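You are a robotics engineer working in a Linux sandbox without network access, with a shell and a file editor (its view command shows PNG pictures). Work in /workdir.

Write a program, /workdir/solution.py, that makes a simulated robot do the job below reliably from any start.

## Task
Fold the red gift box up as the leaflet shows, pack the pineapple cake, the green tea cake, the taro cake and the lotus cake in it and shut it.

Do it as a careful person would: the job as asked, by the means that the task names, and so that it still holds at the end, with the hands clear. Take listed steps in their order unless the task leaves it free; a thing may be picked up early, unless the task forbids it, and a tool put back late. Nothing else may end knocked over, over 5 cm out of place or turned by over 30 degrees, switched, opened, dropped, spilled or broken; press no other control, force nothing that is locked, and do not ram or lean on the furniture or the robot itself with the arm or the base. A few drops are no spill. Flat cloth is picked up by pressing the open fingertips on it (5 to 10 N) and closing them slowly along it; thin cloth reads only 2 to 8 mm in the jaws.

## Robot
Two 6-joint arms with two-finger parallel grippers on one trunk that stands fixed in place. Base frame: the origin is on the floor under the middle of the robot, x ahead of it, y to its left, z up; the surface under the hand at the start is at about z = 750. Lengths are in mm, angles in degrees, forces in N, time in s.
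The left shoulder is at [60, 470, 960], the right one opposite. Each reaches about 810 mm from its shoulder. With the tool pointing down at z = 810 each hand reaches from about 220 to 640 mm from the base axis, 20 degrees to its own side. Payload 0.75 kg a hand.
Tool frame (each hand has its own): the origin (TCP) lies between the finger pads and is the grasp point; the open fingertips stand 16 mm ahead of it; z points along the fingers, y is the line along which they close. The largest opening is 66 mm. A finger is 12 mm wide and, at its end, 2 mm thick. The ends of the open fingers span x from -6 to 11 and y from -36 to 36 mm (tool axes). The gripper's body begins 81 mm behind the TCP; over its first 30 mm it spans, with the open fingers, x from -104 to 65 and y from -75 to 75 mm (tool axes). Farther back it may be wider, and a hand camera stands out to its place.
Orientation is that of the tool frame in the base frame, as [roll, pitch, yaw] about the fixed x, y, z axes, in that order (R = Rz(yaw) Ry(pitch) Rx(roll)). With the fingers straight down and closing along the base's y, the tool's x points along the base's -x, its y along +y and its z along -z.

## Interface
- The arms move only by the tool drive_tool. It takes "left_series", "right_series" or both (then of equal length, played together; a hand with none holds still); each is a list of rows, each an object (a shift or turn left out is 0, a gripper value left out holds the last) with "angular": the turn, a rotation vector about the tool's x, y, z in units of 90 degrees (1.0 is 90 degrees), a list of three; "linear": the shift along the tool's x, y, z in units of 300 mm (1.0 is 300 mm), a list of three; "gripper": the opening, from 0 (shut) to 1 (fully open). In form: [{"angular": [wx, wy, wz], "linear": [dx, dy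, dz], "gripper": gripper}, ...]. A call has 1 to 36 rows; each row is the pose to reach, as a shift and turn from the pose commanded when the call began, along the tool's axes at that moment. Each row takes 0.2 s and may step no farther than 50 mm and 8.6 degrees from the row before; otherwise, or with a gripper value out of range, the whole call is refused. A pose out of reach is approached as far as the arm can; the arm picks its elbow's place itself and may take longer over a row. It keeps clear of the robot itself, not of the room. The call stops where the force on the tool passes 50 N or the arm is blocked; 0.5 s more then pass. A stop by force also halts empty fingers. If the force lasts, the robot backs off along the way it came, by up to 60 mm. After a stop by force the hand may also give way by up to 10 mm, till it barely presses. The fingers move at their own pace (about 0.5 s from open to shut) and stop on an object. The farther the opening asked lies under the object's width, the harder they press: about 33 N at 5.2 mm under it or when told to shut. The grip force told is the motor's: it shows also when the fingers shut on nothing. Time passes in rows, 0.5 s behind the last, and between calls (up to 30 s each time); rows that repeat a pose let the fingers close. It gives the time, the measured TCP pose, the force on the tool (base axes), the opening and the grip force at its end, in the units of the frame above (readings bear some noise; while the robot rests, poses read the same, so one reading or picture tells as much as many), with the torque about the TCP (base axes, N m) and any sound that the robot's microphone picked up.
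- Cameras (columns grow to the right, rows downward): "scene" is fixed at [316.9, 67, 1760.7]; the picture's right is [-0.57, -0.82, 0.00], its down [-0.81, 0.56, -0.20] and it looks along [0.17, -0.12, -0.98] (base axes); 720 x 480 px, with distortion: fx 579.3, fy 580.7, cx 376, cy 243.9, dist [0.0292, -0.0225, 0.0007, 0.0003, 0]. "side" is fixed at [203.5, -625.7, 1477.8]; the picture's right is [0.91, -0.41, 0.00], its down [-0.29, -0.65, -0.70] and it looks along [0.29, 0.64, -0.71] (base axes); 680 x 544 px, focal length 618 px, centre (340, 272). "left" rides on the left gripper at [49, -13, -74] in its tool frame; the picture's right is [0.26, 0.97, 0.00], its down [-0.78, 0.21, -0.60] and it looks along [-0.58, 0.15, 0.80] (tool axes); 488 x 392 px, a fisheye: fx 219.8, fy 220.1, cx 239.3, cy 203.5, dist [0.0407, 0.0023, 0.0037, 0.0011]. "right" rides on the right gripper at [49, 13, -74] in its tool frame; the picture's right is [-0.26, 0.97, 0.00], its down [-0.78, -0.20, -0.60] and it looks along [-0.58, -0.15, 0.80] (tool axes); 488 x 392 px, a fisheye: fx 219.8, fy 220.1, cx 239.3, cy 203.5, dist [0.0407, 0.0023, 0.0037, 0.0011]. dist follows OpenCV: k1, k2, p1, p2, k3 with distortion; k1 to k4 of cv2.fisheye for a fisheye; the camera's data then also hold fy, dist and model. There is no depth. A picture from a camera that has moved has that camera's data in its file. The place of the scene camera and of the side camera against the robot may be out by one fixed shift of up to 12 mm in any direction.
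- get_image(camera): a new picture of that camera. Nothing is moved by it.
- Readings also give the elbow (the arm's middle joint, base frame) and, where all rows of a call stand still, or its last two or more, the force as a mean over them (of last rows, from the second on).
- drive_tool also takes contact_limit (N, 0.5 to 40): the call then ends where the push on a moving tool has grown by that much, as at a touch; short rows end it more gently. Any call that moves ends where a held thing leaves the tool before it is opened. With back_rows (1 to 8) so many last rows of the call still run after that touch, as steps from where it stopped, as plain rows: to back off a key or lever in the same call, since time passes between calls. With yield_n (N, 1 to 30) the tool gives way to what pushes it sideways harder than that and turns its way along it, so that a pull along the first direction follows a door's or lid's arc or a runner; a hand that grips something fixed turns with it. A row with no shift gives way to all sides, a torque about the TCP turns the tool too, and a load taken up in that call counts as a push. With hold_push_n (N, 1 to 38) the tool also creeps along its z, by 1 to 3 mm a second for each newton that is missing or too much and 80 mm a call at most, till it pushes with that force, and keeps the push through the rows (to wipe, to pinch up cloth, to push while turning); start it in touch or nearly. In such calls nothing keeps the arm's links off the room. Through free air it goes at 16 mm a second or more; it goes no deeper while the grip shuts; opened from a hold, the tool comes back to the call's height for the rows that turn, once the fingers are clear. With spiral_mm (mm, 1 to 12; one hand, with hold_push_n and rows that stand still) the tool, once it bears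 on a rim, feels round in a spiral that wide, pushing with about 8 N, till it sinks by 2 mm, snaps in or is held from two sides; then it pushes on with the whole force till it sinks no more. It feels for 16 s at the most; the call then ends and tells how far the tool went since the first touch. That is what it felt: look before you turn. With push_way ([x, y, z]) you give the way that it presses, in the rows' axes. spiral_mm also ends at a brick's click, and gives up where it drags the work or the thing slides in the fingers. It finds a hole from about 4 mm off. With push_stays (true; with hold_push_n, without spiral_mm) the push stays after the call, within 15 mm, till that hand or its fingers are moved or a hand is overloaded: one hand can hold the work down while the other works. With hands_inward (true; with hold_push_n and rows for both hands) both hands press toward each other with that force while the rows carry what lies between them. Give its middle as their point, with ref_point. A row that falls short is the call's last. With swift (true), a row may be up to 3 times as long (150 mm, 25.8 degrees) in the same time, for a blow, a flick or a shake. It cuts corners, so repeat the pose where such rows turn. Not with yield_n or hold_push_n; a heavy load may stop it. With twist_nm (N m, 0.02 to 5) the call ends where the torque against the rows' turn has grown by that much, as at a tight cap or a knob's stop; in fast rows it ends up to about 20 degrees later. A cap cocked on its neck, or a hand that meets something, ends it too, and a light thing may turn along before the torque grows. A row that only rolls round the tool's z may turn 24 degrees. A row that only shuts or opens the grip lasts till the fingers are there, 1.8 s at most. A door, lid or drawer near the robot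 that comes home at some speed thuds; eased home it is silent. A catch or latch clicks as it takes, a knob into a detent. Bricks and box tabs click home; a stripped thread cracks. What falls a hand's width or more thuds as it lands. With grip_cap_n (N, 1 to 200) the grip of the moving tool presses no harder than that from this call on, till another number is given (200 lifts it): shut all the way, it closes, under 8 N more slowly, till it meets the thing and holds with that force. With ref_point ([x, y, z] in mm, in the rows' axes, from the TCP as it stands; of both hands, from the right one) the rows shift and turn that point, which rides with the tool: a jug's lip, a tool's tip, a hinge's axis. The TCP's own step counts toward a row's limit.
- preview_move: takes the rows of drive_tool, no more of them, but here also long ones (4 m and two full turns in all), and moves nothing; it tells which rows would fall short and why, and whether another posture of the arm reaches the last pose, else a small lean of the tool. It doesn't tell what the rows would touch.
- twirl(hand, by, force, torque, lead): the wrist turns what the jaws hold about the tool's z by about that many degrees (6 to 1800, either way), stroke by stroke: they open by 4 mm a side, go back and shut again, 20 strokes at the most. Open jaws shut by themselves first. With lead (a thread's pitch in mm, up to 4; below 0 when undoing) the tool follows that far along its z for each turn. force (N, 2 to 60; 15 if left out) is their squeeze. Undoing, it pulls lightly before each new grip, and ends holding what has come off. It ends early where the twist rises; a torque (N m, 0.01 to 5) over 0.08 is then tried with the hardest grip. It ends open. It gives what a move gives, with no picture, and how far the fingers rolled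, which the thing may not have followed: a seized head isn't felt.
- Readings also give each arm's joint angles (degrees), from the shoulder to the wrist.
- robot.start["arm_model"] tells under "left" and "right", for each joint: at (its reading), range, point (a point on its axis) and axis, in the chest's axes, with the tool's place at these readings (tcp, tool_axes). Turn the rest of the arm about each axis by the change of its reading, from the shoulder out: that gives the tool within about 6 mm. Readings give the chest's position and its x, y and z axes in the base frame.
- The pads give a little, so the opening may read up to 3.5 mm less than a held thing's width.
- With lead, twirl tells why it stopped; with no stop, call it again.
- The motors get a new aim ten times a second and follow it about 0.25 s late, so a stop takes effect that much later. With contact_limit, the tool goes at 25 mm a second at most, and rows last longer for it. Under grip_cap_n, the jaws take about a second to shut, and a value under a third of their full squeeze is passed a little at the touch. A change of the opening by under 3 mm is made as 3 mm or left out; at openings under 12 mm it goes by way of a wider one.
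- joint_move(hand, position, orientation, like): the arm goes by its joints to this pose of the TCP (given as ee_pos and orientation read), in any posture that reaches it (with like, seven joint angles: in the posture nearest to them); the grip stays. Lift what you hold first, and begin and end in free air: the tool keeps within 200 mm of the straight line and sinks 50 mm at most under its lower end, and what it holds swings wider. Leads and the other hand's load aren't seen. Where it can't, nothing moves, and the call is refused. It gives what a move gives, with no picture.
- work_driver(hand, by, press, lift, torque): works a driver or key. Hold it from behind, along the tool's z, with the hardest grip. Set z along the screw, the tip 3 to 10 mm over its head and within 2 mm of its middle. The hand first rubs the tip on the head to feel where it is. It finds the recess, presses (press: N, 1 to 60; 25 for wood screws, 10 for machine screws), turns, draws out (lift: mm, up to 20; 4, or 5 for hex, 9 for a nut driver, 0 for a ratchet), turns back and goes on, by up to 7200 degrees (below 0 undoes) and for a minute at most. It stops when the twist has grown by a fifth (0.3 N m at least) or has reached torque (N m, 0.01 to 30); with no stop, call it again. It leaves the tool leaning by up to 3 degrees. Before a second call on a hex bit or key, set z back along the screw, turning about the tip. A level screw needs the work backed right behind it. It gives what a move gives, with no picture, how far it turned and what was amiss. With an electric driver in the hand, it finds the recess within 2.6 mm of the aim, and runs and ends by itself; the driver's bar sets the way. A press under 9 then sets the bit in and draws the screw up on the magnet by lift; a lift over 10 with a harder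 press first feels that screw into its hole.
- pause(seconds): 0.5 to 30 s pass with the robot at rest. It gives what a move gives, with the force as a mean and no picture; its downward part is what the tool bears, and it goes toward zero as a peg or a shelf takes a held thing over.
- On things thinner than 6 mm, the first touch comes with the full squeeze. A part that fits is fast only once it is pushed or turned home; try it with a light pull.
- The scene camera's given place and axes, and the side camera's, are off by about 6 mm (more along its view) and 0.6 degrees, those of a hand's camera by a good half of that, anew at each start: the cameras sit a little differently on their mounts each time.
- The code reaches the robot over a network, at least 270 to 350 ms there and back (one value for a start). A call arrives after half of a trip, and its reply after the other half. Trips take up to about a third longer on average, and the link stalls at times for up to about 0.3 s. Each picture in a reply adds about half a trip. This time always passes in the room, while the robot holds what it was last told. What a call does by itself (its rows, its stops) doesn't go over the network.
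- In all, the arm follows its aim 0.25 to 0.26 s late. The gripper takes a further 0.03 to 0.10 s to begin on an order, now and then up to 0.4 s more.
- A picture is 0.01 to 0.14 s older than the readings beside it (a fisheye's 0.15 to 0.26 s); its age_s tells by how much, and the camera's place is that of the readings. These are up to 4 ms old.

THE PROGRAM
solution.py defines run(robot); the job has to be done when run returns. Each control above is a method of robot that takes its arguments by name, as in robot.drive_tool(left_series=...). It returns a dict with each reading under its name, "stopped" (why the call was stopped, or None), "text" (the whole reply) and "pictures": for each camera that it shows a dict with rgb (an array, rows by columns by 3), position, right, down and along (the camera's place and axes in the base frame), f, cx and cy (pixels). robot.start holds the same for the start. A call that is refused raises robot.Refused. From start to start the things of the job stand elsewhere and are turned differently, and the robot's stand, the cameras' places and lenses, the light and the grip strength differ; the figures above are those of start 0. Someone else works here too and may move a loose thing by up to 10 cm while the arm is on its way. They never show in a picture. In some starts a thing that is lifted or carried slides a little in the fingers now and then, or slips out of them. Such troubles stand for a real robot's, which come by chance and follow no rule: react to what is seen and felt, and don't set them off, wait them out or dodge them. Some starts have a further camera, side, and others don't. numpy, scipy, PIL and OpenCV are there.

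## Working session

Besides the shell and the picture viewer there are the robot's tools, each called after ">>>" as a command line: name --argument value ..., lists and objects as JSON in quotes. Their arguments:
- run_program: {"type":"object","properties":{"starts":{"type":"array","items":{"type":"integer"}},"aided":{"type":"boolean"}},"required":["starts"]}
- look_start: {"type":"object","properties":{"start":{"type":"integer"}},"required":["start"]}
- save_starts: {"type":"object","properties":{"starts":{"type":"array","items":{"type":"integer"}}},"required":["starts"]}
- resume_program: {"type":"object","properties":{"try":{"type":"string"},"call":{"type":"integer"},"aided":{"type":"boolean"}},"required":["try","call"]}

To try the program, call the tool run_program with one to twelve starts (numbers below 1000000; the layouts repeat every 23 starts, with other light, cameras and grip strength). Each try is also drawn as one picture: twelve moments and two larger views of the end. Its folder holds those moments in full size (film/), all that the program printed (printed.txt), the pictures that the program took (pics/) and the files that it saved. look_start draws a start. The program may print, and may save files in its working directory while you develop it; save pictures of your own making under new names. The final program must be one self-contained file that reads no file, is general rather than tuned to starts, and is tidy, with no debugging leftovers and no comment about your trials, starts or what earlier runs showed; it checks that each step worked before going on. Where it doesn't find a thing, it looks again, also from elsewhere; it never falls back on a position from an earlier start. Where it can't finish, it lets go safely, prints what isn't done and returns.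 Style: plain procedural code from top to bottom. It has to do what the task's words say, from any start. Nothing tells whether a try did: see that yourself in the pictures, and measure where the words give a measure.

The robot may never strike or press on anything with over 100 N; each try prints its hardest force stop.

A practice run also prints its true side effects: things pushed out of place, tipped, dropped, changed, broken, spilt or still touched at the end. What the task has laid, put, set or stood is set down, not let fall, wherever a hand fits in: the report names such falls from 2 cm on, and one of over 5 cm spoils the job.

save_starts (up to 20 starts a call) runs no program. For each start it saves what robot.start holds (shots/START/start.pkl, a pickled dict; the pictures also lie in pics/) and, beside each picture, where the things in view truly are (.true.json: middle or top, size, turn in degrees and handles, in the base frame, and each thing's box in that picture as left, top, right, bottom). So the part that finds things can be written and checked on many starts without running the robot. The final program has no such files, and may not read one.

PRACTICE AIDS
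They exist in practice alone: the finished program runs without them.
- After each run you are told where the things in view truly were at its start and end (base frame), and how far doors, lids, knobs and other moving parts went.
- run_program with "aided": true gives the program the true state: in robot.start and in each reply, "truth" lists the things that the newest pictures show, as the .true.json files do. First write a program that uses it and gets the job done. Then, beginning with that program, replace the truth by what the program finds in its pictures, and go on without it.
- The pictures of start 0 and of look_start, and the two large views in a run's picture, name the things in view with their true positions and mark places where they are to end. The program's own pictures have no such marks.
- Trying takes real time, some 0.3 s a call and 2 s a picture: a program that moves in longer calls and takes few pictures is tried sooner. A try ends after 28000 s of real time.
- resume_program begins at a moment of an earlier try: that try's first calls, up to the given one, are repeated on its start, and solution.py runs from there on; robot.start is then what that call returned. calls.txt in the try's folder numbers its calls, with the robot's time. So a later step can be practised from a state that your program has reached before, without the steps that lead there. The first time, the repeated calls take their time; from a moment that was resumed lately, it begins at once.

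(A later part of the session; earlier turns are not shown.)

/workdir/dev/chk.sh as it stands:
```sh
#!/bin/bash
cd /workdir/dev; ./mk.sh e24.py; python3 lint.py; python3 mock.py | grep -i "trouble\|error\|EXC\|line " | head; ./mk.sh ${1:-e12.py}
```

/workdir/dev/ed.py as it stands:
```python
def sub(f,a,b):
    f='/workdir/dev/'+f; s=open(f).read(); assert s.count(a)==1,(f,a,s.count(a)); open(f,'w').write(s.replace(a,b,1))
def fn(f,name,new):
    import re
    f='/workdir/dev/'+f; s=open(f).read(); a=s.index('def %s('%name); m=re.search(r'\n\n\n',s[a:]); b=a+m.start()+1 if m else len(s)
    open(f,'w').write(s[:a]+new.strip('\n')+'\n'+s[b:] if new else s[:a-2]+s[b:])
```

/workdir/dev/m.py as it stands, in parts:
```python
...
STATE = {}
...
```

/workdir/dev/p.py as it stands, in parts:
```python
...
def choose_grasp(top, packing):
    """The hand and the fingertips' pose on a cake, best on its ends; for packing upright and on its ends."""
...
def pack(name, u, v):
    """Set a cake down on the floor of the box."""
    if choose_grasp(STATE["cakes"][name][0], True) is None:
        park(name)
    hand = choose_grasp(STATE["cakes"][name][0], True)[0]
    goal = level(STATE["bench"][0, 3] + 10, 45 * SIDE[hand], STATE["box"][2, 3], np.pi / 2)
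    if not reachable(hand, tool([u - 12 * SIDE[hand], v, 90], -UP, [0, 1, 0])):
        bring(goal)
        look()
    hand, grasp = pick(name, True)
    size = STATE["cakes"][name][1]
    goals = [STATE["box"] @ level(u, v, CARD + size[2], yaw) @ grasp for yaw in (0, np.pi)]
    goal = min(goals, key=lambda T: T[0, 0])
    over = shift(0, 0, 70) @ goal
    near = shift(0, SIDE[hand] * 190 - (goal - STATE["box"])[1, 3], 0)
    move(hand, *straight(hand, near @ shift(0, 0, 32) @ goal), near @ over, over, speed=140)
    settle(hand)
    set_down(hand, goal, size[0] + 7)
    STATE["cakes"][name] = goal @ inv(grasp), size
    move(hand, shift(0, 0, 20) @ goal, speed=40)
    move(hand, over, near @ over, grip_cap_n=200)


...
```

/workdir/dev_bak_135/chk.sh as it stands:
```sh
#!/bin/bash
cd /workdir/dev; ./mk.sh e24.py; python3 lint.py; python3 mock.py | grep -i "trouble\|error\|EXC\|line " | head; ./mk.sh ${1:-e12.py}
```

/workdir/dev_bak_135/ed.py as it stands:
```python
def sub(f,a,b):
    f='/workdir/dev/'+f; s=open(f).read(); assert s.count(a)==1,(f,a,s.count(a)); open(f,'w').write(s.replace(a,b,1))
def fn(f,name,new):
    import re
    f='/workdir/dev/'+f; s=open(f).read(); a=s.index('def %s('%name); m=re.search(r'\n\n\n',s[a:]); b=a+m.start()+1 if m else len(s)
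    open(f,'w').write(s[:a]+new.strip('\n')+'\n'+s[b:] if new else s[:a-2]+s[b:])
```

```bash
cd /workdir/dev && PYTHONPATH=. python3 - <<'E'
from ed import *
sub('p.py','''    hand = choose_grasp(STATE["cakes"][name][0], True)[0]
''','''    hand = "left" if STATE["cakes"][name][0][1, 3] > 0 else "right"
''')
E
./chk.sh && echo ok
```

```text
undefined set() unused set()
ok
```

>>> run_program --starts '[1075,1076,1077,1078,1079,1080,1081,1082,1083,1084,1085,1086]'

```text
start 1075: the program ran to its end; ended at 1299 s after 644 calls; force stops 0; side effects: none; picture: runs/201_start1075/film.png
truly, at the start (base frame, mm): red gift box middle [398.0, -68.0, 746.0], turned -11.0 degrees; pineapple cake middle [503.0, 246.0, 756.0], turned 95.0 degrees; red gift box inside top [399.0, -64.0, 748.0], turned -11.0 degrees; green tea cake middle [463.0, 370.0, 756.0], turned -115.0 degrees; taro cake middle [356.0, -219.0, 756.0], turned -178.0 degrees; lotus cake middle [415.0, -295.0, 756.0], turned 73.0 degrees; red gift box left front ear middle [277.0, -126.0, 746.0], turned to -0.0 degrees (shut 90.0, open 0.0); red gift box front wall middle [384.0, -146.0, 746.0], turned to 0.0 degrees (shut 90.0, open 0.0); red gift box left outer wall middle [285.0, -47.0, 746.0], turned to -0.0 degrees (shut 90.0, open 0.0); red gift box left wall top middle [256.0, -41.0, 746.0], turned to 0.0 degrees (shut 90.0, open 0.0); red gift box left inner wall middle [227.0, -36.0, 746.0], turned to 0.0 degrees (shut 90.0, open 0.0); red gift box left back ear middle [306.0, 30.0, 746.0], turned to 0.0 degrees (shut 90.0, open 0.0); red gift box back wall middle [413.0, 12.0, 746.0], turned to -0.0 degrees (shut 90.0, open 0.0); red gift box right front ear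 middle [490.0, -165.0, 746.0], turned to -0.0 degrees (shut 90.0, open 0.0); red gift box right outer wall middle [511.0, -89.0, 746.0], turned to -0.0 degrees (shut 90.0, open 0.0); red gift box left lid wing middle [333.0, 108.0, 746.0], turned to 0.0 degrees (shut 90.0, open 0.0)
truly, at the end (base frame, mm): red gift box right wall top middle [430.0, 102.0, 799.0], turned to 93.0 degrees (shut 90.0, open 0.0); red gift box left wall top middle [425.0, -68.0, 799.0], turned to 92.7 degrees (shut 90.0, open 0.0); red gift box right outer wall middle [430.0, 105.0, 773.0], turned to 89.5 degrees (shut 90.0, open 0.0); red gift box left outer wall middle [425.0, -72.0, 773.0], turned to 89.5 degrees (shut 90.0, open 0.0); red gift box right lid wing middle [429.0, 94.0, 778.0], turned to 88.8 degrees (shut 90.0, open 0.0); red gift box left lid wing middle [425.0, -60.0, 778.0], turned to 88.8 degrees (shut 90.0, open 0.0); red gift box right inner wall middle [430.0, 98.0, 773.0], turned to 86.3 degrees (shut 90.0, open 0.0); red gift box left inner wall middle [425.0, -64.0, 773.0], turned to 86.5 degrees (shut 90.0, open 0.0); red gift box lid middle [427.0, 17.0, 797.0], turned to 91.5 degrees (shut 90.0, open 0.0); red gift box back wall middle [374.0, 18.0, 773.0], turned to 91.0 degrees (shut 90.0, open 0.0); red gift box front wall middle [482.0, 15.0, 772.0], turned to 89.2 degrees (shut 90.0, open 0.0); leaflet middle [775.0, 197.0, 877.0], turned -88.0 degrees
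truly, parts that move: red gift box left front ear turns from 90 (shut) to 0 (open) degrees: -0 at the start, -56.4 to 154.6 on the way, 89.4 at the end; red gift box front wall turns from 90 (shut) to 0 (open) degrees: 0 at the start, 0 to 156 on the way, 89.2 at the end; red gift box left outer wall turns from 90 (shut) to 0 (open) degrees: -0 at the start, -0 to 90.5 on the way, 89.5 at the end; red gift box left wall top turns from 90 (shut) to 0 (open) degrees: 0 at the start, -2.8 to 94.6 on the way, 92.7 at the end; red gift box left inner wall turns from 90 (shut) to 0 (open) degrees: 0 at the start, 0 to 114.6 on the way, 86.5 at the end; red gift box left back ear turns from 90 (shut) to 0 (open) degrees: 0 at the start, -34.8 to 159.3 on the way, 89.5 at the end; red gift box back wall turns from 90 (shut) to 0 (open) degrees: -0 at the start, -0 to 156.5 on the way, 91 at the end; red gift box right front ear turns from 90 (shut) to 0 (open) degrees: -0 at the start, -56.4 to 155 on the way, 89.4 at the end

start 1076: the program ran to its end; ended at 1298 s after 632 calls; force stops 0; side effects: none; picture: runs/201_start1076/film.png
truly, at the start (base frame, mm): red gift box middle [437.0, -1.0, 752.0], turned 57.0 degrees; pineapple cake middle [522.0, 307.0, 761.0], turned 39.0 degrees; red gift box inside top [434.0, 1.0, 753.0], turned 57.0 degrees; green tea cake middle [449.0, 216.0, 761.0], turned -158.0 degrees; taro cake middle [458.0, -402.0, 761.0], turned -172.0 degrees; lotus cake middle [275.0, -227.0, 761.0], turned 37.0 degrees; red gift box lid middle [303.0, 86.0, 752.0], turned to -0.0 degrees (shut 90.0, open 0.0); red gift box right lid wing middle [354.0, 167.0, 752.0], turned to 0.0 degrees (shut 90.0, open 0.0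); red gift box back wall middle [369.0, 43.0, 752.0], turned to -0.0 degrees (shut 90.0, open 0.0); red gift box tuck flap middle [240.0, 127.0, 752.0], turned to -0.0 degrees (shut 90.0, open 0.0); red gift box right back ear middle [429.0, 133.0, 752.0], turned to 0.0 degrees (shut 90.0, open 0.0); red gift box left inner wall middle [343.0, -147.0, 752.0], turned to 0.0 degrees (shut 90.0, open 0.0); red gift box left wall top middle [358.0, -122.0, 752.0], turned to 0.0 degrees (shut 90.0, open 0.0); red gift box left outer wall middle [375.0, -97.0, 752.0], turned to -0.0 degrees (shut 90.0, open 0.0); red gift box left lid wing middle [250.0, 5.0, 752.0], turned to 0.0 degrees (shut 90.0, open 0.0); red gift box left back ear middle [312.0, -49.0, 752.0], turned to 0.0 degrees (shut 90.0, open 0.0)
truly, at the end (base frame, mm): red gift box right wall top middle [423.0, 108.0, 805.0], turned to 92.7 degrees (shut 90.0, open 0.0); red gift box left wall top middle [422.0, -62.0, 805.0], turned to 93.0 degrees (shut 90.0, open 0.0); red gift box right outer wall middle [423.0, 112.0, 779.0], turned to 89.5 degrees (shut 90.0, open 0.0); red gift box right lid wing middle [422.0, 101.0, 783.0], turned to 88.8 degrees (shut 90.0, open 0.0); red gift box left outer wall middle [421.0, -65.0, 779.0], turned to 89.5 degrees (shut 90.0, open 0.0); red gift box right inner wall middle [423.0, 105.0, 779.0], turned to 86.5 degrees (shut 90.0, open 0.0); red gift box left lid wing middle [421.0, -54.0, 783.0], turned to 88.8 degrees (shut 90.0, open 0.0); red gift box left inner wall middle [422.0, -58.0, 779.0], turned to 86.2 degrees (shut 90.0, open 0.0); red gift box lid middle [422.0, 23.0, 803.0], turned to 91.4 degrees (shut 90.0, open 0.0); red gift box back wall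 middle [369.0, 23.0, 779.0], turned to 91.1 degrees (shut 90.0, open 0.0); red gift box front wall middle [476.0, 23.0, 778.0], turned to 89.3 degrees (shut 90.0, open 0.0); leaflet middle [770.0, -132.0, 883.0], turned -103.0 degrees
truly, parts that move: red gift box lid turns from 90 (shut) to 0 (open) degrees: -0 at the start, -98.6 to 91.5 on the way, 91.4 at the end; red gift box right lid wing turns from 90 (shut) to 0 (open) degrees: 0 at the start, 0 to 95.7 on the way, 88.8 at the end; red gift box back wall turns from 90 (shut) to 0 (open) degrees: -0 at the start, -0 to 159.5 on the way, 91.1 at the end; red gift box tuck flap turns from 90 (shut) to 0 (open) degrees: -0 at the start, -1.5 to 111.4 on the way, 88.1 at the end; red gift box right back ear turns from 90 (shut) to 0 (open) degrees: 0 at the start, -68.7 to 164.8 on the way, 89.5 at the end; red gift box left inner wall turns from 90 (shut) to 0 (open) degrees: 0 at the start, -0.3 to 133.2 on the way, 86.2 at the end; red gift box left wall top turns from 90 (shut) to 0 (open) degrees: 0 at the start, -0.4 to 94.9 on the way, 93 at the end; red gift box left outer wall turns from 90 (shut) to 0 (open) degrees: -0 at the start, -0 to 90.6 on the way, 89.5 at the end

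start 1077: the program ran to its end; ended at 1259 s after 584 calls; force stops 0; side effects: none; picture: runs/201_start1077/film.png
truly, at the start (base frame, mm): red gift box middle [295.0, -14.0, 749.0], turned -82.0 degrees; pineapple cake middle [372.0, 193.0, 759.0], turned 99.0 degrees; red gift box inside top [299.0, -13.0, 751.0], turned -82.0 degrees; green tea cake middle [584.0, 120.0, 759.0], turned -127.0 degrees; taro cake middle [403.0, -350.0, 759.0], turned 157.0 degrees; lotus cake middle [423.0, -210.0, 759.0], turned -5.0 degrees; red gift box right inner wall middle [320.0, -186.0, 749.0], turned to 0.0 degrees (shut 90.0, open 0.0); red gift box right wall top middle [316.0, -157.0, 749.0], turned to 0.0 degrees (shut 90.0, open 0.0); red gift box left back ear middle [358.0, 105.0, 749.0], turned to 0.0 degrees (shut 90.0, open 0.0); red gift box left outer wall middle [278.0, 100.0, 749.0], turned to -0.0 degrees (shut 90.0, open 0.0); red gift box left wall top middle [274.0, 129.0, 749.0], turned to 0.0 degrees (shut 90.0, open 0.0); red gift box right back ear middle [389.0, -110.0, 749.0], turned to 0.0 degrees (shut 90.0, open 0.0); red gift box left inner wall middle [270.0, 158.0, 749.0], turned to 0.0 degrees (shut 90.0, open 0.0); red gift box right outer wall middle [312.0, -128.0, 749.0], turned to -0.0 degrees (shut 90.0, open 0.0); red gift box left lid wing middle [440.0, 104.0, 749.0], turned to 0.0 degrees (shut 90.0, open 0.0); red gift box right lid wing middle [468.0, -86.0, 749.0], turned to 0.0 degrees (shut 90.0, open 0.0)
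truly, at the end (base frame, mm): red gift box left wall top middle [421.0, -60.0, 802.0], turned to 93.5 degrees (shut 90.0, open 0.0); red gift box right wall top middle [425.0, 110.0, 802.0], turned to 93.1 degrees (shut 90.0, open 0.0); red gift box left outer wall middle [421.0, -63.0, 776.0], turned to 89.5 degrees (shut 90.0, open 0.0); red gift box left lid wing middle [421.0, -52.0, 781.0], turned to 88.8 degrees (shut 90.0, open 0.0); red gift box left inner wall middle [421.0, -56.0, 776.0], turned to 85.7 degrees (shut 90.0, open 0.0); red gift box right outer wall middle [425.0, 114.0, 776.0], turned to 89.5 degrees (shut 90.0, open 0.0); red gift box right lid wing middle [424.0, 102.0, 781.0], turned to 88.8 degrees (shut 90.0, open 0.0); red gift box right inner wall middle [425.0, 106.0, 776.0], turned to 86.2 degrees (shut 90.0, open 0.0); red gift box lid middle [422.0, 25.0, 800.0], turned to 91.5 degrees (shut 90.0, open 0.0); red gift box back wall middle [369.0, 26.0, 776.0], turned to 91.0 degrees (shut 90.0, open 0.0); red gift box front wall middle [477.0, 24.0, 775.0], turned to 89.4 degrees (shut 90.0, open 0.0); leaflet middle [758.0, -21.0, 880.0], turned -104.0 degrees
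truly, parts that move: red gift box right inner wall turns from 90 (shut) to 0 (open) degrees: 0 at the start, -0.1 to 123.3 on the way, 86.2 at the end; red gift box right wall top turns from 90 (shut) to 0 (open) degrees: 0 at the start, -6.1 to 94.8 on the way, 93.1 at the end; red gift box left back ear turns from 90 (shut) to 0 (open) degrees: 0 at the start, -34.9 to 161.6 on the way, 89.5 at the end; red gift box left outer wall turns from 90 (shut) to 0 (open) degrees: -0 at the start, -0 to 90.5 on the way, 89.5 at the end; red gift box left wall top turns from 90 (shut) to 0 (open) degrees: 0 at the start, -2.6 to 95.1 on the way, 93.5 at the end; red gift box right back ear turns from 90 (shut) to 0 (open) degrees: 0 at the start, -72.6 to 164.6 on the way, 89.5 at the end; red gift box left inner wall turns from 90 (shut) to 0 (open) degrees: 0 at the start, -0.7 to 109.3 on the way, 85.7 at the end; red gift box right outer wall turns from 90 (shut) to 0 (open) degrees: -0 at the start, -0.1 to 90.6 on the way, 89.5 at the end

start 1078: the program ran to its end; ended at 1185 s after 556 calls; force stops 0; side effects: none; picture: runs/201_start1078/film.png
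truly, at the start (base frame, mm): red gift box middle [533.0, -2.0, 757.0], turned 87.0 degrees; pineapple cake middle [608.0, 274.0, 767.0], turned -134.0 degrees; red gift box inside top [529.0, -1.0, 759.0], turned 87.0 degrees; green tea cake middle [451.0, 363.0, 767.0], turned 13.0 degrees; taro cake middle [399.0, -216.0, 767.0], turned -5.0 degrees; lotus cake middle [672.0, -222.0, 767.0], turned -154.0 degrees; red gift box left lid wing middle [368.0, -90.0, 757.0], turned to 0.0 degrees (shut 90.0, open 0.0); red gift box left back ear middle [449.0, -106.0, 757.0], turned to 0.0 degrees (shut 90.0, open 0.0); red gift box lid middle [374.0, 6.0, 757.0], turned to -0.0 degrees (shut 90.0, open 0.0); red gift box tuck flap middle [299.0, 9.0, 757.0], turned to -0.0 degrees (shut 90.0, open 0.0); red gift box right lid wing middle [377.0, 102.0, 757.0], turned to 0.0 degrees (shut 90.0, open 0.0); red gift box back wall middle [452.0, 2.0, 757.0], turned to -0.0 degrees (shut 90.0, open 0.0); red gift box left outer wall middle [528.0, -117.0, 757.0], turned to -0.0 degrees (shut 90.0, open 0.0); red gift box left wall top middle [526.0, -146.0, 757.0], turned to 0.0 degrees (shut 90.0, open 0.0); red gift box right back ear middle [459.0, 110.0, 757.0], turned to 0.0 degrees (shut 90.0, open 0.0); red gift box left inner wall middle [525.0, -176.0, 757.0], turned to 0.0 degrees (shut 90.0, open 0.0)
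truly, at the end (base frame, mm): red gift box right wall top middle [426.0, 113.0, 810.0], turned to 93.5 degrees (shut 90.0, open 0.0); red gift box left wall top middle [421.0, -58.0, 810.0], turned to 93.0 degrees (shut 90.0, open 0.0); red gift box right outer wall middle [426.0, 116.0, 784.0], turned to 89.5 degrees (shut 90.0, open 0.0); red gift box right lid wing middle [425.0, 105.0, 789.0], turned to 88.8 degrees (shut 90.0, open 0.0); red gift box left outer wall middle [421.0, -61.0, 784.0], turned to 89.5 degrees (shut 90.0, open 0.0); red gift box right inner wall middle [426.0, 109.0, 784.0], turned to 85.7 degrees (shut 90.0, open 0.0); red gift box left lid wing middle [421.0, -50.0, 789.0], turned to 88.8 degrees (shut 90.0, open 0.0); red gift box left inner wall middle [421.0, -54.0, 784.0], turned to 86.2 degrees (shut 90.0, open 0.0); red gift box lid middle [423.0, 27.0, 808.0], turned to 91.5 degrees (shut 90.0, open 0.0); red gift box back wall middle [370.0, 29.0, 784.0], turned to 91.1 degrees (shut 90.0, open 0.0); red gift box front wall middle [478.0, 26.0, 784.0], turned to 89.4 degrees (shut 90.0, open 0.0)
truly, parts that move: red gift box left lid wing turns from 90 (shut) to 0 (open) degrees: 0 at the start, -0.2 to 94.4 on the way, 88.8 at the end; red gift box left back ear turns from 90 (shut) to 0 (open) degrees: 0 at the start, -33.7 to 160.8 on the way, 89.5 at the end; red gift box lid turns from 90 (shut) to 0 (open) degrees: -0 at the start, -98.3 to 91.5 on the way, 91.5 at the end; red gift box tuck flap turns from 90 (shut) to 0 (open) degrees: -0 at the start, -1.1 to 110.9 on the way, 88 at the end; red gift box right lid wing turns from 90 (shut) to 0 (open) degrees: 0 at the start, 0 to 94.3 on the way, 88.8 at the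 end; red gift box back wall turns from 90 (shut) to 0 (open) degrees: -0 at the start, -0 to 159.9 on the way, 91.1 at the end; red gift box left outer wall turns from 90 (shut) to 0 (open) degrees: -0 at the start, -3.9 to 90.5 on the way, 89.5 at the end; red gift box left wall top turns from 90 (shut) to 0 (open) degrees: 0 at the start, -2.7 to 94.6 on the way, 93 at the end

start 1079: the program ran to its end; ended at 1298 s after 654 calls; force stops 0; side effects: none; picture: runs/201_start1079/film.png
truly, at the start (base frame, mm): red gift box middle [356.0, 37.0, 748.0], turned -89.0 degrees; pineapple cake middle [311.0, 292.0, 757.0], turned -75.0 degrees; red gift box inside top [360.0, 37.0, 749.0], turned -89.0 degrees; green tea cake middle [508.0, 268.0, 757.0], turned 103.0 degrees; taro cake middle [426.0, -216.0, 757.0], turned -149.0 degrees; lotus cake middle [440.0, -311.0, 757.0], turned -125.0 degrees; red gift box left inner wall middle [352.0, 211.0, 748.0], turned to 0.0 degrees (shut 90.0, open 0.0); red gift box left wall top middle [353.0, 182.0, 748.0], turned to 0.0 degrees (shut 90.0, open 0.0); red gift box left outer wall middle [354.0, 152.0, 748.0], turned to -0.0 degrees (shut 90.0, open 0.0); red gift box left back ear middle [433.0, 147.0, 748.0], turned to 0.0 degrees (shut 90.0, open 0.0); red gift box left front ear middle [275.0, 144.0, 748.0], turned to -0.0 degrees (shut 90.0, open 0.0); red gift box left lid wing middle [515.0, 137.0, 748.0], turned to 0.0 degrees (shut 90.0, open 0.0); red gift box back wall middle [437.0, 39.0, 748.0], turned to -0.0 degrees (shut 90.0, open 0.0); red gift box front wall middle [276.0, 35.0, 748.0], turned to 0.0 degrees (shut 90.0, open 0.0); red gift box lid middle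 [516.0, 41.0, 748.0], turned to -0.0 degrees (shut 90.0, open 0.0); red gift box right front ear middle [280.0, -73.0, 748.0], turned to -0.0 degrees (shut 90.0, open 0.0)
truly, at the end (base frame, mm): red gift box right wall top middle [422.0, 115.0, 801.0], turned to 93.4 degrees (shut 90.0, open 0.0); red gift box left wall top middle [420.0, -56.0, 801.0], turned to 93.0 degrees (shut 90.0, open 0.0); red gift box right outer wall middle [422.0, 118.0, 775.0], turned to 89.5 degrees (shut 90.0, open 0.0); red gift box right lid wing middle [421.0, 107.0, 779.0], turned to 88.8 degrees (shut 90.0, open 0.0); red gift box left outer wall middle [420.0, -59.0, 775.0], turned to 89.5 degrees (shut 90.0, open 0.0); red gift box right inner wall middle [422.0, 111.0, 774.0], turned to 85.8 degrees (shut 90.0, open 0.0); red gift box left lid wing middle [420.0, -48.0, 779.0], turned to 88.8 degrees (shut 90.0, open 0.0); red gift box left inner wall middle [420.0, -52.0, 774.0], turned to 86.2 degrees (shut 90.0, open 0.0); red gift box lid middle [420.0, 29.0, 798.0], turned to 91.5 degrees (shut 90.0, open 0.0); red gift box back wall middle [368.0, 30.0, 774.0], turned to 91.1 degrees (shut 90.0, open 0.0); red gift box front wall middle [475.0, 29.0, 774.0], turned to 89.3 degrees (shut 90.0, open 0.0); leaflet middle [779.0, -6.0, 879.0], turned -109.0 degrees
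truly, parts that move: red gift box left inner wall turns from 90 (shut) to 0 (open) degrees: 0 at the start, -0.8 to 106.3 on the way, 86.2 at the end; red gift box left wall top turns from 90 (shut) to 0 (open) degrees: 0 at the start, -1.2 to 97.8 on the way, 93 at the end; red gift box left outer wall turns from 90 (shut) to 0 (open) degrees: -0 at the start, -0 to 90.5 on the way, 89.5 at the end; red gift box left back ear turns from 90 (shut) to 0 (open) degrees: 0 at the start, -34.7 to 161 on the way, 89.5 at the end; red gift box left front ear turns from 90 (shut) to 0 (open) degrees: -0 at the start, -63.6 to 152.7 on the way, 89.5 at the end; red gift box left lid wing turns from 90 (shut) to 0 (open) degrees: 0 at the start, 0 to 89.5 on the way, 88.8 at the end; red gift box back wall turns from 90 (shut) to 0 (open) degrees: -0 at the start, -1.8 to 160.3 on the way, 91.1 at the end; red gift box front wall turns from 90 (shut) to 0 (open) degrees: 0 at the start, 0 to 156.8 on the way, 89.3 at the end

start 1080: the program ran to its end; ended at 1193 s after 558 calls; force stops 0; side effects: none; picture: runs/201_start1080/film.png
truly, at the start (base frame, mm): red gift box middle [432.0, 128.0, 745.0], turned -70.0 degrees; pineapple cake middle [367.0, 468.0, 755.0], turned -24.0 degrees; red gift box inside top [436.0, 129.0, 747.0], turned -70.0 degrees; green tea cake middle [472.0, 367.0, 755.0], turned 139.0 degrees; taro cake middle [489.0, -266.0, 755.0], turned -170.0 degrees; lotus cake middle [620.0, -178.0, 755.0], turned -137.0 degrees; red gift box left back ear middle [469.0, 257.0, 745.0], turned to 0.0 degrees (shut 90.0, open 0.0); red gift box left inner wall middle [372.0, 292.0, 745.0], turned to 0.0 degrees (shut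 90.0, open 0.0); red gift box left wall top middle [382.0, 264.0, 745.0], turned to 0.0 degrees (shut 90.0, open 0.0); red gift box left lid wing middle [550.0, 273.0, 745.0], turned to 0.0 degrees (shut 90.0, open 0.0); red gift box right front ear middle [395.0, -1.0, 745.0], turned to -0.0 degrees (shut 90.0, open 0.0); red gift box left outer wall middle [393.0, 236.0, 745.0], turned to -0.0 degrees (shut 90.0, open 0.0); red gift box right wall top middle [481.0, -8.0, 745.0], turned to 0.0 degrees (shut 90.0, open 0.0); red gift box right inner wall middle [491.0, -36.0, 745.0], turned to 0.0 degrees (shut 90.0, open 0.0); red gift box right outer wall middle [471.0, 20.0, 745.0], turned to -0.0 degrees (shut 90.0, open 0.0); red gift box front wall middle [357.0, 101.0, 745.0], turned to 0.0 degrees (shut 90.0, open 0.0)
truly, at the end (base frame, mm): red gift box right wall top middle [410.0, 119.0, 798.0], turned to 92.7 degrees (shut 90.0, open 0.0); red gift box left wall top middle [422.0, -51.0, 798.0], turned to 93.4 degrees (shut 90.0, open 0.0); red gift box right outer wall middle [410.0, 122.0, 772.0], turned to 89.5 degrees (shut 90.0, open 0.0); red gift box right lid wing middle [410.0, 111.0, 777.0], turned to 88.8 degrees (shut 90.0, open 0.0); red gift box right inner wall middle [411.0, 115.0, 772.0], turned to 86.5 degrees (shut 90.0, open 0.0); red gift box left outer wall middle [422.0, -55.0, 772.0], turned to 89.5 degrees (shut 90.0, open 0.0); red gift box left lid wing middle [421.0, -44.0, 777.0], turned to 88.8 degrees (shut 90.0, open 0.0); red gift box left inner wall middle [422.0, -48.0, 772.0], turned to 85.8 degrees (shut 90.0, open 0.0); red gift box lid middle [416.0, 34.0, 796.0], turned to 91.5 degrees (shut 90.0, open 0.0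); red gift box back wall middle [363.0, 30.0, 772.0], turned to 91.1 degrees (shut 90.0, open 0.0); red gift box front wall middle [470.0, 37.0, 772.0], turned to 89.3 degrees (shut 90.0, open 0.0); leaflet middle [802.0, 57.0, 877.0], turned -91.0 degrees
truly, parts that move: red gift box left back ear turns from 90 (shut) to 0 (open) degrees: 0 at the start, -33.4 to 160.6 on the way, 89.5 at the end; red gift box left inner wall turns from 90 (shut) to 0 (open) degrees: 0 at the start, -0.5 to 113.9 on the way, 85.8 at the end; red gift box left wall top turns from 90 (shut) to 0 (open) degrees: 0 at the start, -2.4 to 97.7 on the way, 93.4 at the end; red gift box left lid wing turns from 90 (shut) to 0 (open) degrees: 0 at the start, 0 to 89.9 on the way, 88.8 at the end; red gift box right front ear turns from 90 (shut) to 0 (open) degrees: -0 at the start, -38.2 to 153.1 on the way, 89.5 at the end; red gift box left outer wall turns from 90 (shut) to 0 (open) degrees: -0 at the start, -0 to 90.5 on the way, 89.5 at the end; red gift box right wall top turns from 90 (shut) to 0 (open) degrees: 0 at the start, -3.2 to 94.5 on the way, 92.7 at the end; red gift box right inner wall turns from 90 (shut) to 0 (open) degrees: 0 at the start, 0 to 125.4 on the way, 86.5 at the end

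start 1081: the program ran to its end; ended at 1339 s after 660 calls; force stops 0; side effects: none; picture: runs/201_start1081/film.png
truly, at the start (base frame, mm): red gift box middle [452.0, -95.0, 751.0], turned 48.0 degrees; pineapple cake middle [509.0, 319.0, 761.0], turned 73.0 degrees; red gift box inside top [449.0, -92.0, 753.0], turned 48.0 degrees; green tea cake middle [607.0, 136.0, 761.0], turned 119.0 degrees; taro cake middle [537.0, -279.0, 761.0], turned -132.0 degrees; lotus cake middle [505.0, -383.0, 761.0], turned -37.0 degrees; red gift box lid middle [333.0, 12.0, 751.0], turned to -0.0 degrees (shut 90.0, open 0.0); red gift box right lid wing middle [397.0, 84.0, 751.0], turned to 0.0 degrees (shut 90.0, open 0.0); red gift box tuck flap middle [277.0, 62.0, 751.0], turned to -0.0 degrees (shut 90.0, open 0.0); red gift box back wall middle [392.0, -41.0, 751.0], turned to -0.0 degrees (shut 90.0, open 0.0); red gift box left inner wall middle [336.0, -225.0, 751.0], turned to 0.0 degrees (shut 90.0, open 0.0); red gift box left wall top middle [355.0, -203.0, 751.0], turned to 0.0 degrees (shut 90.0, open 0.0); red gift box right back ear middle [466.0, 39.0, 751.0], turned to 0.0 degrees (shut 90.0, open 0.0); red gift box left outer wall middle [375.0, -180.0, 751.0], turned to -0.0 degrees (shut 90.0, open 0.0); red gift box left lid wing middle [268.0, -59.0, 751.0], turned to 0.0 degrees (shut 90.0, open 0.0); red gift box left front ear middle [439.0, -228.0, 751.0], turned to -0.0 degrees (shut 90.0, open 0.0)
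truly, at the end (base frame, mm): red gift box left wall top middle [422.0, -60.0, 804.0], turned to 93.5 degrees (shut 90.0, open 0.0); red gift box right wall top middle [423.0, 110.0, 804.0], turned to 93.5 degrees (shut 90.0, open 0.0); red gift box left outer wall middle [422.0, -63.0, 778.0], turned to 89.5 degrees (shut 90.0, open 0.0); red gift box left lid wing middle [421.0, -52.0, 783.0], turned to 88.8 degrees (shut 90.0, open 0.0); red gift box left inner wall middle [422.0, -56.0, 778.0], turned to 85.7 degrees (shut 90.0, open 0.0); red gift box right outer wall middle [423.0, 114.0, 778.0], turned to 89.5 degrees (shut 90.0, open 0.0); red gift box right lid wing middle [422.0, 103.0, 783.0], turned to 88.8 degrees (shut 90.0, open 0.0); red gift box right inner wall middle [422.0, 107.0, 778.0], turned to 85.7 degrees (shut 90.0, open 0.0); red gift box lid middle [421.0, 25.0, 802.0], turned to 91.5 degrees (shut 90.0, open 0.0); red gift box back wall middle [369.0, 25.0, 778.0], turned to 91.1 degrees (shut 90.0, open 0.0); red gift box front wall middle [476.0, 25.0, 778.0], turned to 89.4 degrees (shut 90.0, open 0.0); leaflet middle [811.0, -46.0, 882.0], turned -100.0 degrees
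truly, parts that move: red gift box lid turns from 90 (shut) to 0 (open) degrees: -0 at the start, -98.4 to 91.5 on the way, 91.5 at the end; red gift box right lid wing turns from 90 (shut) to 0 (open) degrees: 0 at the start, 0 to 92.6 on the way, 88.8 at the end; red gift box tuck flap turns from 90 (shut) to 0 (open) degrees: -0 at the start, -1 to 116 on the way, 88 at the end; red gift box back wall turns from 90 (shut) to 0 (open) degrees: -0 at the start, -0 to 159.9 on the way, 91.1 at the end; red gift box left inner wall turns from 90 (shut) to 0 (open) degrees: 0 at the start, -0.1 to 129.5 on the way, 85.7 at the end; red gift box left wall top turns from 90 (shut) to 0 (open) degrees: 0 at the start, -2.6 to 95.1 on the way, 93.5 at the end; red gift box right back ear turns from 90 (shut) to 0 (open) degrees: 0 at the start, -71.3 to 168.2 on the way, 89.5 at the end; red gift box left outer wall turns from 90 (shut) to 0 (open) degrees: -0 at the start, -0 to 90.6 on the way, 89.5 at the end

start 1082: the program ran to its end; ended at 1376 s after 703 calls; force stops 0; side effects: none; picture: runs/201_start1082/film.png
truly, at the start (base frame, mm): red gift box middle [420.0, 152.0, 755.0], turned -68.0 degrees; pineapple cake middle [378.0, 407.0, 765.0], turned 60.0 degrees; red gift box inside top [423.0, 154.0, 757.0], turned -68.0 degrees; green tea cake middle [503.0, 407.0, 765.0], turned 59.0 degrees; taro cake middle [390.0, -126.0, 765.0], turned 23.0 degrees; lotus cake middle [570.0, -81.0, 765.0], turned 90.0 degrees; red gift box left inner wall middle [356.0, 314.0, 755.0], turned to 0.0 degrees (shut 90.0, open 0.0); red gift box left back ear middle [454.0, 282.0, 755.0], turned to 0.0 degrees (shut 90.0, open 0.0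); red gift box right front ear middle [386.0, 22.0, 755.0], turned to -0.0 degrees (shut 90.0, open 0.0); red gift box left wall top middle [367.0, 287.0, 755.0], turned to 0.0 degrees (shut 90.0, open 0.0); red gift box left outer wall middle [378.0, 259.0, 755.0], turned to -0.0 degrees (shut 90.0, open 0.0); red gift box left lid wing middle [534.0, 301.0, 755.0], turned to 0.0 degrees (shut 90.0, open 0.0); red gift box right wall top middle [473.0, 17.0, 755.0], turned to 0.0 degrees (shut 90.0, open 0.0); red gift box right inner wall middle [484.0, -10.0, 755.0], turned to 0.0 degrees (shut 90.0, open 0.0); red gift box right outer wall middle [462.0, 45.0, 755.0], turned to -0.0 degrees (shut 90.0, open 0.0); red gift box left front ear middle [306.0, 224.0, 755.0], turned to -0.0 degrees (shut 90.0, open 0.0)
truly, at the end (base frame, mm): red gift box right wall top middle [426.0, 108.0, 808.0], turned to 93.0 degrees (shut 90.0, open 0.0); red gift box left wall top middle [421.0, -62.0, 808.0], turned to 93.3 degrees (shut 90.0, open 0.0); red gift box right outer wall middle [426.0, 112.0, 782.0], turned to 89.5 degrees (shut 90.0, open 0.0); red gift box right lid wing middle [425.0, 100.0, 787.0], turned to 88.8 degrees (shut 90.0, open 0.0); red gift box left outer wall middle [421.0, -66.0, 782.0], turned to 89.5 degrees (shut 90.0, open 0.0); red gift box left lid wing middle [421.0, -54.0, 787.0], turned to 88.8 degrees (shut 90.0, open 0.0); red gift box right inner wall middle [426.0, 104.0, 782.0], turned to 86.3 degrees (shut 90.0, open 0.0); red gift box left inner wall middle [421.0, -58.0, 782.0], turned to 85.9 degrees (shut 90.0, open 0.0); red gift box lid middle [423.0, 23.0, 806.0], turned to 91.4 degrees (shut 90.0, open 0.0); red gift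 box back wall middle [370.0, 24.0, 782.0], turned to 91.1 degrees (shut 90.0, open 0.0); red gift box front wall middle [478.0, 22.0, 782.0], turned to 89.3 degrees (shut 90.0, open 0.0)
truly, parts that move: red gift box left inner wall turns from 90 (shut) to 0 (open) degrees: 0 at the start, 0 to 118.4 on the way, 85.9 at the end; red gift box left back ear turns from 90 (shut) to 0 (open) degrees: 0 at the start, -33.9 to 157.3 on the way, 89.5 at the end; red gift box right front ear turns from 90 (shut) to 0 (open) degrees: -0 at the start, -42.2 to 155.6 on the way, 89.4 at the end; red gift box left wall top turns from 90 (shut) to 0 (open) degrees: 0 at the start, -2.5 to 95.2 on the way, 93.3 at the end; red gift box left outer wall turns from 90 (shut) to 0 (open) degrees: -0 at the start, -0 to 90.5 on the way, 89.5 at the end; red gift box left lid wing turns from 90 (shut) to 0 (open) degrees: 0 at the start, 0 to 93.9 on the way, 88.8 at the end; red gift box right wall top turns from 90 (shut) to 0 (open) degrees: 0 at the start, -3.2 to 94.5 on the way, 93 at the end; red gift box right inner wall turns from 90 (shut) to 0 (open) degrees: 0 at the start, 0 to 124.2 on the way, 86.3 at the end

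start 1083: the program ran to its end; ended at 1263 s after 611 calls; force stops 0; side effects: none; picture: runs/201_start1083/film.png
truly, at the start (base frame, mm): red gift box middle [396.0, 18.0, 743.0], turned -35.0 degrees; pineapple cake middle [324.0, 535.0, 752.0], turned -56.0 degrees; red gift box inside top [398.0, 21.0, 744.0], turned -35.0 degrees; green tea cake middle [367.0, 406.0, 752.0], turned -96.0 degrees; taro cake middle [414.0, -206.0, 752.0], turned 29.0 degrees; lotus cake middle [595.0, -188.0, 752.0], turned 42.0 degrees; red gift box left front ear middle [262.0, 16.0, 743.0], turned to -0.0 degrees (shut 90.0, open 0.0); red gift box front wall middle [349.0, -47.0, 743.0], turned to 0.0 degrees (shut 90.0, open 0.0); red gift box left back ear middle [353.0, 145.0, 743.0], turned to 0.0 degrees (shut 90.0, open 0.0); red gift box left inner wall middle [254.0, 119.0, 743.0], turned to 0.0 degrees (shut 90.0, open 0.0); red gift box left wall top middle [278.0, 102.0, 743.0], turned to 0.0 degrees (shut 90.0, open 0.0); red gift box left outer wall middle [302.0, 85.0, 743.0], turned to -0.0 degrees (shut 90.0, open 0.0); red gift box left lid wing middle [411.0, 205.0, 743.0], turned to 0.0 degrees (shut 90.0, open 0.0); red gift box right front ear middle [438.0, -109.0, 743.0], turned to -0.0 degrees (shut 90.0, open 0.0); red gift box back wall middle [443.0, 84.0, 743.0], turned to -0.0 degrees (shut 90.0, open 0.0); red gift box lid middle [488.0, 148.0, 743.0], turned to -0.0 degrees (shut 90.0, open 0.0)
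truly, at the end (base frame, mm): red gift box left wall top middle [416.0, -62.0, 795.0], turned to 93.0 degrees (shut 90.0, open 0.0); red gift box right wall top middle [421.0, 109.0, 795.0], turned to 92.9 degrees (shut 90.0, open 0.0); red gift box left outer wall middle [416.0, -65.0, 769.0], turned to 89.5 degrees (shut 90.0, open 0.0); red gift box left lid wing middle [416.0, -54.0, 774.0], turned to 88.8 degrees (shut 90.0, open 0.0); red gift box left inner wall middle [416.0, -58.0, 769.0], turned to 86.2 degrees (shut 90.0, open 0.0); red gift box right outer wall middle [421.0, 112.0, 769.0], turned to 89.5 degrees (shut 90.0, open 0.0); red gift box right lid wing middle [421.0, 101.0, 774.0], turned to 88.8 degrees (shut 90.0, open 0.0); red gift box right inner wall middle [421.0, 105.0, 769.0], turned to 86.3 degrees (shut 90.0, open 0.0); red gift box lid middle [418.0, 24.0, 793.0], turned to 91.3 degrees (shut 90.0, open 0.0); red gift box back wall middle [365.0, 25.0, 769.0], turned to 91.2 degrees (shut 90.0, open 0.0); red gift box tuck flap middle [470.0, 22.0, 768.0], turned to 88.2 degrees (shut 90.0, open 0.0); red gift box front wall middle [473.0, 22.0, 769.0], turned to 89.3 degrees (shut 90.0, open 0.0); leaflet middle [741.0, 151.0, 874.0], turned -80.0 degrees
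truly, parts that move: red gift box left front ear turns from 90 (shut) to 0 (open) degrees: -0 at the start, -67.8 to 157.3 on the way, 89.5 at the end; red gift box front wall turns from 90 (shut) to 0 (open) degrees: 0 at the start, 0 to 158.6 on the way, 89.3 at the end; red gift box left back ear turns from 90 (shut) to 0 (open) degrees: 0 at the start, -35.4 to 160.6 on the way, 89.5 at the end; red gift box left inner wall turns from 90 (shut) to 0 (open) degrees: 0 at the start, -0.1 to 111.2 on the way, 86.2 at the end; red gift box left wall top turns from 90 (shut) to 0 (open) degrees: 0 at the start, -2.7 to 94.6 on the way, 93 at the end; red gift box left outer wall turns from 90 (shut) to 0 (open) degrees: -0 at the start, -0 to 90.5 on the way, 89.5 at the end; red gift box left lid wing turns from 90 (shut) to 0 (open) degrees: 0 at the start, 0 to 96.2 on the way, 88.8 at the end; red gift box right front ear turns from 90 (shut) to 0 (open) degrees: -0 at the start, -67.8 to 153.9 on the way, 89.5 at the end

start 1084: the program ran to its end; ended at 1262 s after 605 calls; force stops 0; side effects: none; picture: runs/201_start1084/film.png
truly, at the start (base frame, mm): red gift box middle [425.0, 109.0, 748.0], turned 113.0 degrees; pineapple cake middle [457.0, 338.0, 758.0], turned 148.0 degrees; red gift box inside top [421.0, 108.0, 750.0], turned 113.0 degrees; green tea cake middle [337.0, 352.0, 758.0], turned -103.0 degrees; taro cake middle [291.0, -191.0, 758.0], turned 65.0 degrees; lotus cake middle [413.0, -248.0, 758.0], turned -122.0 degrees; red gift box right inner wall middle [356.0, 269.0, 748.0], turned to 0.0 degrees (shut 90.0, open 0.0); red gift box right wall top middle [367.0, 242.0, 748.0], turned to 0.0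 degrees (shut 90.0, open 0.0); red gift box right outer wall middle [379.0, 215.0, 748.0], turned to -0.0 degrees (shut 90.0, open 0.0); red gift box right front ear middle [455.0, 240.0, 748.0], turned to -0.0 degrees (shut 90.0, open 0.0); red gift box right back ear middle [309.0, 178.0, 748.0], turned to 0.0 degrees (shut 90.0, open 0.0); red gift box left lid wing middle [315.0, -42.0, 748.0], turned to 0.0 degrees (shut 90.0, open 0.0); red gift box front wall middle [498.0, 141.0, 748.0], turned to 0.0 degrees (shut 90.0, open 0.0); red gift box lid middle [278.0, 46.0, 748.0], turned to -0.0 degrees (shut 90.0, open 0.0); red gift box tuck flap middle [209.0, 17.0, 748.0], turned to -0.0 degrees (shut 90.0, open 0.0); red gift box left back ear middle [395.0, -22.0, 748.0], turned to 0.0 degrees (shut 90.0, open 0.0)
truly, at the end (base frame, mm): red gift box right wall top middle [419.0, 116.0, 801.0], turned to 93.3 degrees (shut 90.0, open 0.0); red gift box left wall top middle [418.0, -54.0, 801.0], turned to 92.9 degrees (shut 90.0, open 0.0); red gift box right outer wall middle [419.0, 119.0, 775.0], turned to 89.5 degrees (shut 90.0, open 0.0); red gift box right lid wing middle [419.0, 108.0, 780.0], turned to 88.8 degrees (shut 90.0, open 0.0); red gift box right inner wall middle [419.0, 112.0, 775.0], turned to 85.9 degrees (shut 90.0, open 0.0); red gift box left outer wall middle [418.0, -58.0, 775.0], turned to 89.5 degrees (shut 90.0, open 0.0); red gift box left lid wing middle [417.0, -47.0, 780.0], turned to 88.8 degrees (shut 90.0, open 0.0); red gift box left inner wall middle [418.0, -51.0, 775.0], turned to 86.4 degrees (shut 90.0, open 0.0); red gift box lid middle [418.0, 31.0, 799.0], turned to 91.5 degrees (shut 90.0, open 0.0);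 red gift box back wall middle [365.0, 31.0, 775.0], turned to 91.0 degrees (shut 90.0, open 0.0); red gift box front wall middle [473.0, 30.0, 774.0], turned to 89.3 degrees (shut 90.0, open 0.0); leaflet middle [738.0, -4.0, 879.0], turned -86.0 degrees
truly, parts that move: red gift box right inner wall turns from 90 (shut) to 0 (open) degrees: 0 at the start, -1 to 130.4 on the way, 85.9 at the end; red gift box right wall top turns from 90 (shut) to 0 (open) degrees: 0 at the start, -3.4 to 94.9 on the way, 93.3 at the end; red gift box right outer wall turns from 90 (shut) to 0 (open) degrees: -0 at the start, -0 to 90.6 on the way, 89.5 at the end; red gift box right front ear turns from 90 (shut) to 0 (open) degrees: -0 at the start, -45.4 to 154.6 on the way, 89.5 at the end; red gift box right back ear turns from 90 (shut) to 0 (open) degrees: 0 at the start, -35.4 to 164 on the way, 89.5 at the end; red gift box left lid wing turns from 90 (shut) to 0 (open) degrees: 0 at the start, 0 to 94.6 on the way, 88.8 at the end; red gift box front wall turns from 90 (shut) to 0 (open) degrees: 0 at the start, 0 to 152.3 on the way, 89.3 at the end; red gift box lid turns from 90 (shut) to 0 (open) degrees: -0 at the start, -98.6 to 91.5 on the way, 91.5 at the end

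start 1085: the program ran to its end; ended at 1190 s after 560 calls; force stops 0; side effects: none; picture: runs/201_start1085/film.png
truly, at the start (base frame, mm): red gift box middle [414.0, -7.0, 755.0], turned 16.0 degrees; pineapple cake middle [604.0, 150.0, 764.0], turned 23.0 degrees; red gift box inside top [413.0, -3.0, 756.0], turned 16.0 degrees; green tea cake middle [350.0, 337.0, 764.0], turned -51.0 degrees; taro cake middle [561.0, -367.0, 764.0], turned -66.0 degrees; lotus cake middle [405.0, -479.0, 764.0], turned 7.0 degrees; red gift box lid middle [369.0, 146.0, 755.0], turned to -0.0 degrees (shut 90.0, open 0.0); red gift box left lid wing middle [276.0, 120.0, 755.0], turned to 0.0 degrees (shut 90.0, open 0.0); red gift box back wall middle [391.0, 70.0, 755.0], turned to -0.0 degrees (shut 90.0, open 0.0); red gift box left back ear middle [287.0, 39.0, 755.0], turned to 0.0 degrees (shut 90.0, open 0.0); red gift box tuck flap middle [348.0, 218.0, 755.0], turned to -0.0 degrees (shut 90.0, open 0.0); red gift box right lid wing middle [461.0, 174.0, 755.0], turned to 0.0 degrees (shut 90.0, open 0.0); red gift box left outer wall middle [303.0, -39.0, 755.0], turned to -0.0 degrees (shut 90.0, open 0.0); red gift box right back ear middle [496.0, 99.0, 755.0], turned to 0.0 degrees (shut 90.0, open 0.0); red gift box left wall top middle [275.0, -48.0, 755.0], turned to 0.0 degrees (shut 90.0, open 0.0); red gift box left front ear middle [332.0, -113.0, 755.0], turned to -0.0 degrees (shut 90.0, open 0.0)
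truly, at the end (base frame, mm): red gift box left wall top middle [418.0, -60.0, 808.0], turned to 93.4 degrees (shut 90.0, open 0.0); red gift box right wall top middle [421.0, 110.0, 808.0], turned to 93.5 degrees (shut 90.0, open 0.0); red gift box left outer wall middle [418.0, -64.0, 781.0], turned to 89.5 degrees (shut 90.0, open 0.0); red gift box left lid wing middle [418.0, -53.0, 786.0], turned to 88.8 degrees (shut 90.0, open 0.0); red gift box left inner wall middle [418.0, -57.0, 781.0], turned to 85.8 degrees (shut 90.0, open 0.0); red gift box right outer wall middle [421.0, 113.0, 781.0], turned to 89.5 degrees (shut 90.0, open 0.0); red gift box right lid wing middle [421.0, 102.0, 786.0], turned to 88.8 degrees (shut 90.0, open 0.0); red gift box right inner wall middle [421.0, 106.0, 781.0], turned to 85.7 degrees (shut 90.0, open 0.0); red gift box lid middle [419.0, 25.0, 805.0], turned to 91.4 degrees (shut 90.0, open 0.0); red gift box back wall middle [366.0, 26.0, 781.0], turned to 91.1 degrees (shut 90.0, open 0.0); red gift box front wall middle [474.0, 24.0, 781.0], turned to 89.3 degrees (shut 90.0, open 0.0); leaflet middle [749.0, -11.0, 886.0], turned -95.0 degrees
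truly, parts that move: red gift box lid turns from 90 (shut) to 0 (open) degrees: -0 at the start, -97 to 91.5 on the way, 91.4 at the end; red gift box left lid wing turns from 90 (shut) to 0 (open) degrees: 0 at the start, 0 to 93.1 on the way, 88.8 at the end; red gift box back wall turns from 90 (shut) to 0 (open) degrees: -0 at the start, -0 to 160.3 on the way, 91.1 at the end; red gift box left back ear turns from 90 (shut) to 0 (open) degrees: 0 at the start, -34.7 to 162.2 on the way, 89.5 at the end; red gift box tuck flap turns from 90 (shut) to 0 (open) degrees: -0 at the start, -1.2 to 114.4 on the way, 88.1 at the end; red gift box right lid wing turns from 90 (shut) to 0 (open) degrees: 0 at the start, 0 to 93.9 on the way, 88.8 at the end; red gift box left outer wall turns from 90 (shut) to 0 (open) degrees: -0 at the start, -0 to 90.5 on the way, 89.5 at the end; red gift box right back ear turns from 90 (shut) to 0 (open) degrees: 0 at the start, -71.2 to 163.8 on the way, 89.5 at the end

start 1086: the program ran to its end; ended at 1262 s after 622 calls; force stops 0; side effects: none; picture: runs/201_start1086/film.png
truly, at the start (base frame, mm): red gift box middle [327.0, 13.0, 754.0], turned -96.0 degrees; pineapple cake middle [473.0, 276.0, 763.0], turned 3.0 degrees; red gift box inside top [331.0, 13.0, 755.0], turned -96.0 degrees; green tea cake middle [386.0, 324.0, 763.0], turned -165.0 degrees; taro cake middle [287.0, -253.0, 763.0], turned 47.0 degrees; lotus cake middle [537.0, -143.0, 763.0], turned 50.0 degrees; red gift box right wall top middle [313.0, -131.0, 754.0], turned to 0.0 degrees (shut 90.0, open 0.0); red gift box right inner wall middle [310.0, -160.0, 754.0], turned to 0.0 degrees (shut 90.0, open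 0.0); red gift box right outer wall middle [316.0, -101.0, 754.0], turned to -0.0 degrees (shut 90.0, open 0.0); red gift box right back ear middle [395.0, -102.0, 754.0], turned to 0.0 degrees (shut 90.0, open 0.0); red gift box right front ear middle [237.0, -87.0, 754.0], turned to -0.0 degrees (shut 90.0, open 0.0); red gift box left inner wall middle [344.0, 187.0, 754.0], turned to 0.0 degrees (shut 90.0, open 0.0); red gift box left wall top middle [341.0, 157.0, 754.0], turned to 0.0 degrees (shut 90.0, open 0.0); red gift box left outer wall middle [338.0, 128.0, 754.0], turned to -0.0 degrees (shut 90.0, open 0.0); red gift box right lid wing middle [477.0, -98.0, 754.0], turned to 0.0 degrees (shut 90.0, open 0.0); red gift box back wall middle [407.0, 5.0, 754.0], turned to -0.0 degrees (shut 90.0, open 0.0)
truly, at the end (base frame, mm): red gift box left wall top middle [420.0, -56.0, 807.0], turned to 93.6 degrees (shut 90.0, open 0.0); red gift box right wall top middle [420.0, 115.0, 807.0], turned to 93.5 degrees (shut 90.0, open 0.0); red gift box left outer wall middle [420.0, -59.0, 781.0], turned to 89.5 degrees (shut 90.0, open 0.0); red gift box left lid wing middle [419.0, -48.0, 785.0], turned to 88.8 degrees (shut 90.0, open 0.0); red gift box right outer wall middle [420.0, 118.0, 781.0], turned to 89.5 degrees (shut 90.0, open 0.0); red gift box right lid wing middle [420.0, 107.0, 785.0], turned to 88.8 degrees (shut 90.0, open 0.0); red gift box left inner wall middle [420.0, -52.0, 780.0], turned to 85.6 degrees (shut 90.0, open 0.0); red gift box right inner wall middle [420.0, 111.0, 780.0], turned to 85.7 degrees (shut 90.0, open 0.0); red gift box lid middle [419.0, 29.0, 805.0], turned to 91.5 degrees (shut 90.0, open 0.0); red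 gift box back wall middle [366.0, 30.0, 781.0], turned to 91.0 degrees (shut 90.0, open 0.0); red gift box front wall middle [474.0, 29.0, 780.0], turned to 89.4 degrees (shut 90.0, open 0.0); leaflet middle [789.0, -43.0, 885.0], turned -87.0 degrees
truly, parts that move: red gift box right wall top turns from 90 (shut) to 0 (open) degrees: 0 at the start, -3.1 to 95.2 on the way, 93.5 at the end; red gift box right inner wall turns from 90 (shut) to 0 (open) degrees: 0 at the start, -0.7 to 124.2 on the way, 85.7 at the end; red gift box right outer wall turns from 90 (shut) to 0 (open) degrees: -0 at the start, -0.6 to 90.6 on the way, 89.5 at the end; red gift box right back ear turns from 90 (shut) to 0 (open) degrees: 0 at the start, -35.9 to 160.9 on the way, 89.5 at the end; red gift box right front ear turns from 90 (shut) to 0 (open) degrees: -0 at the start, -52.4 to 153.4 on the way, 89.4 at the end; red gift box left inner wall turns from 90 (shut) to 0 (open) degrees: 0 at the start, -0.5 to 113.2 on the way, 85.6 at the end; red gift box left wall top turns from 90 (shut) to 0 (open) degrees: 0 at the start, -2 to 98.1 on the way, 93.6 at the end; red gift box left outer wall turns from 90 (shut) to 0 (open) degrees: -0 at the start, -0 to 90.5 on the way, 89.5 at the end
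```

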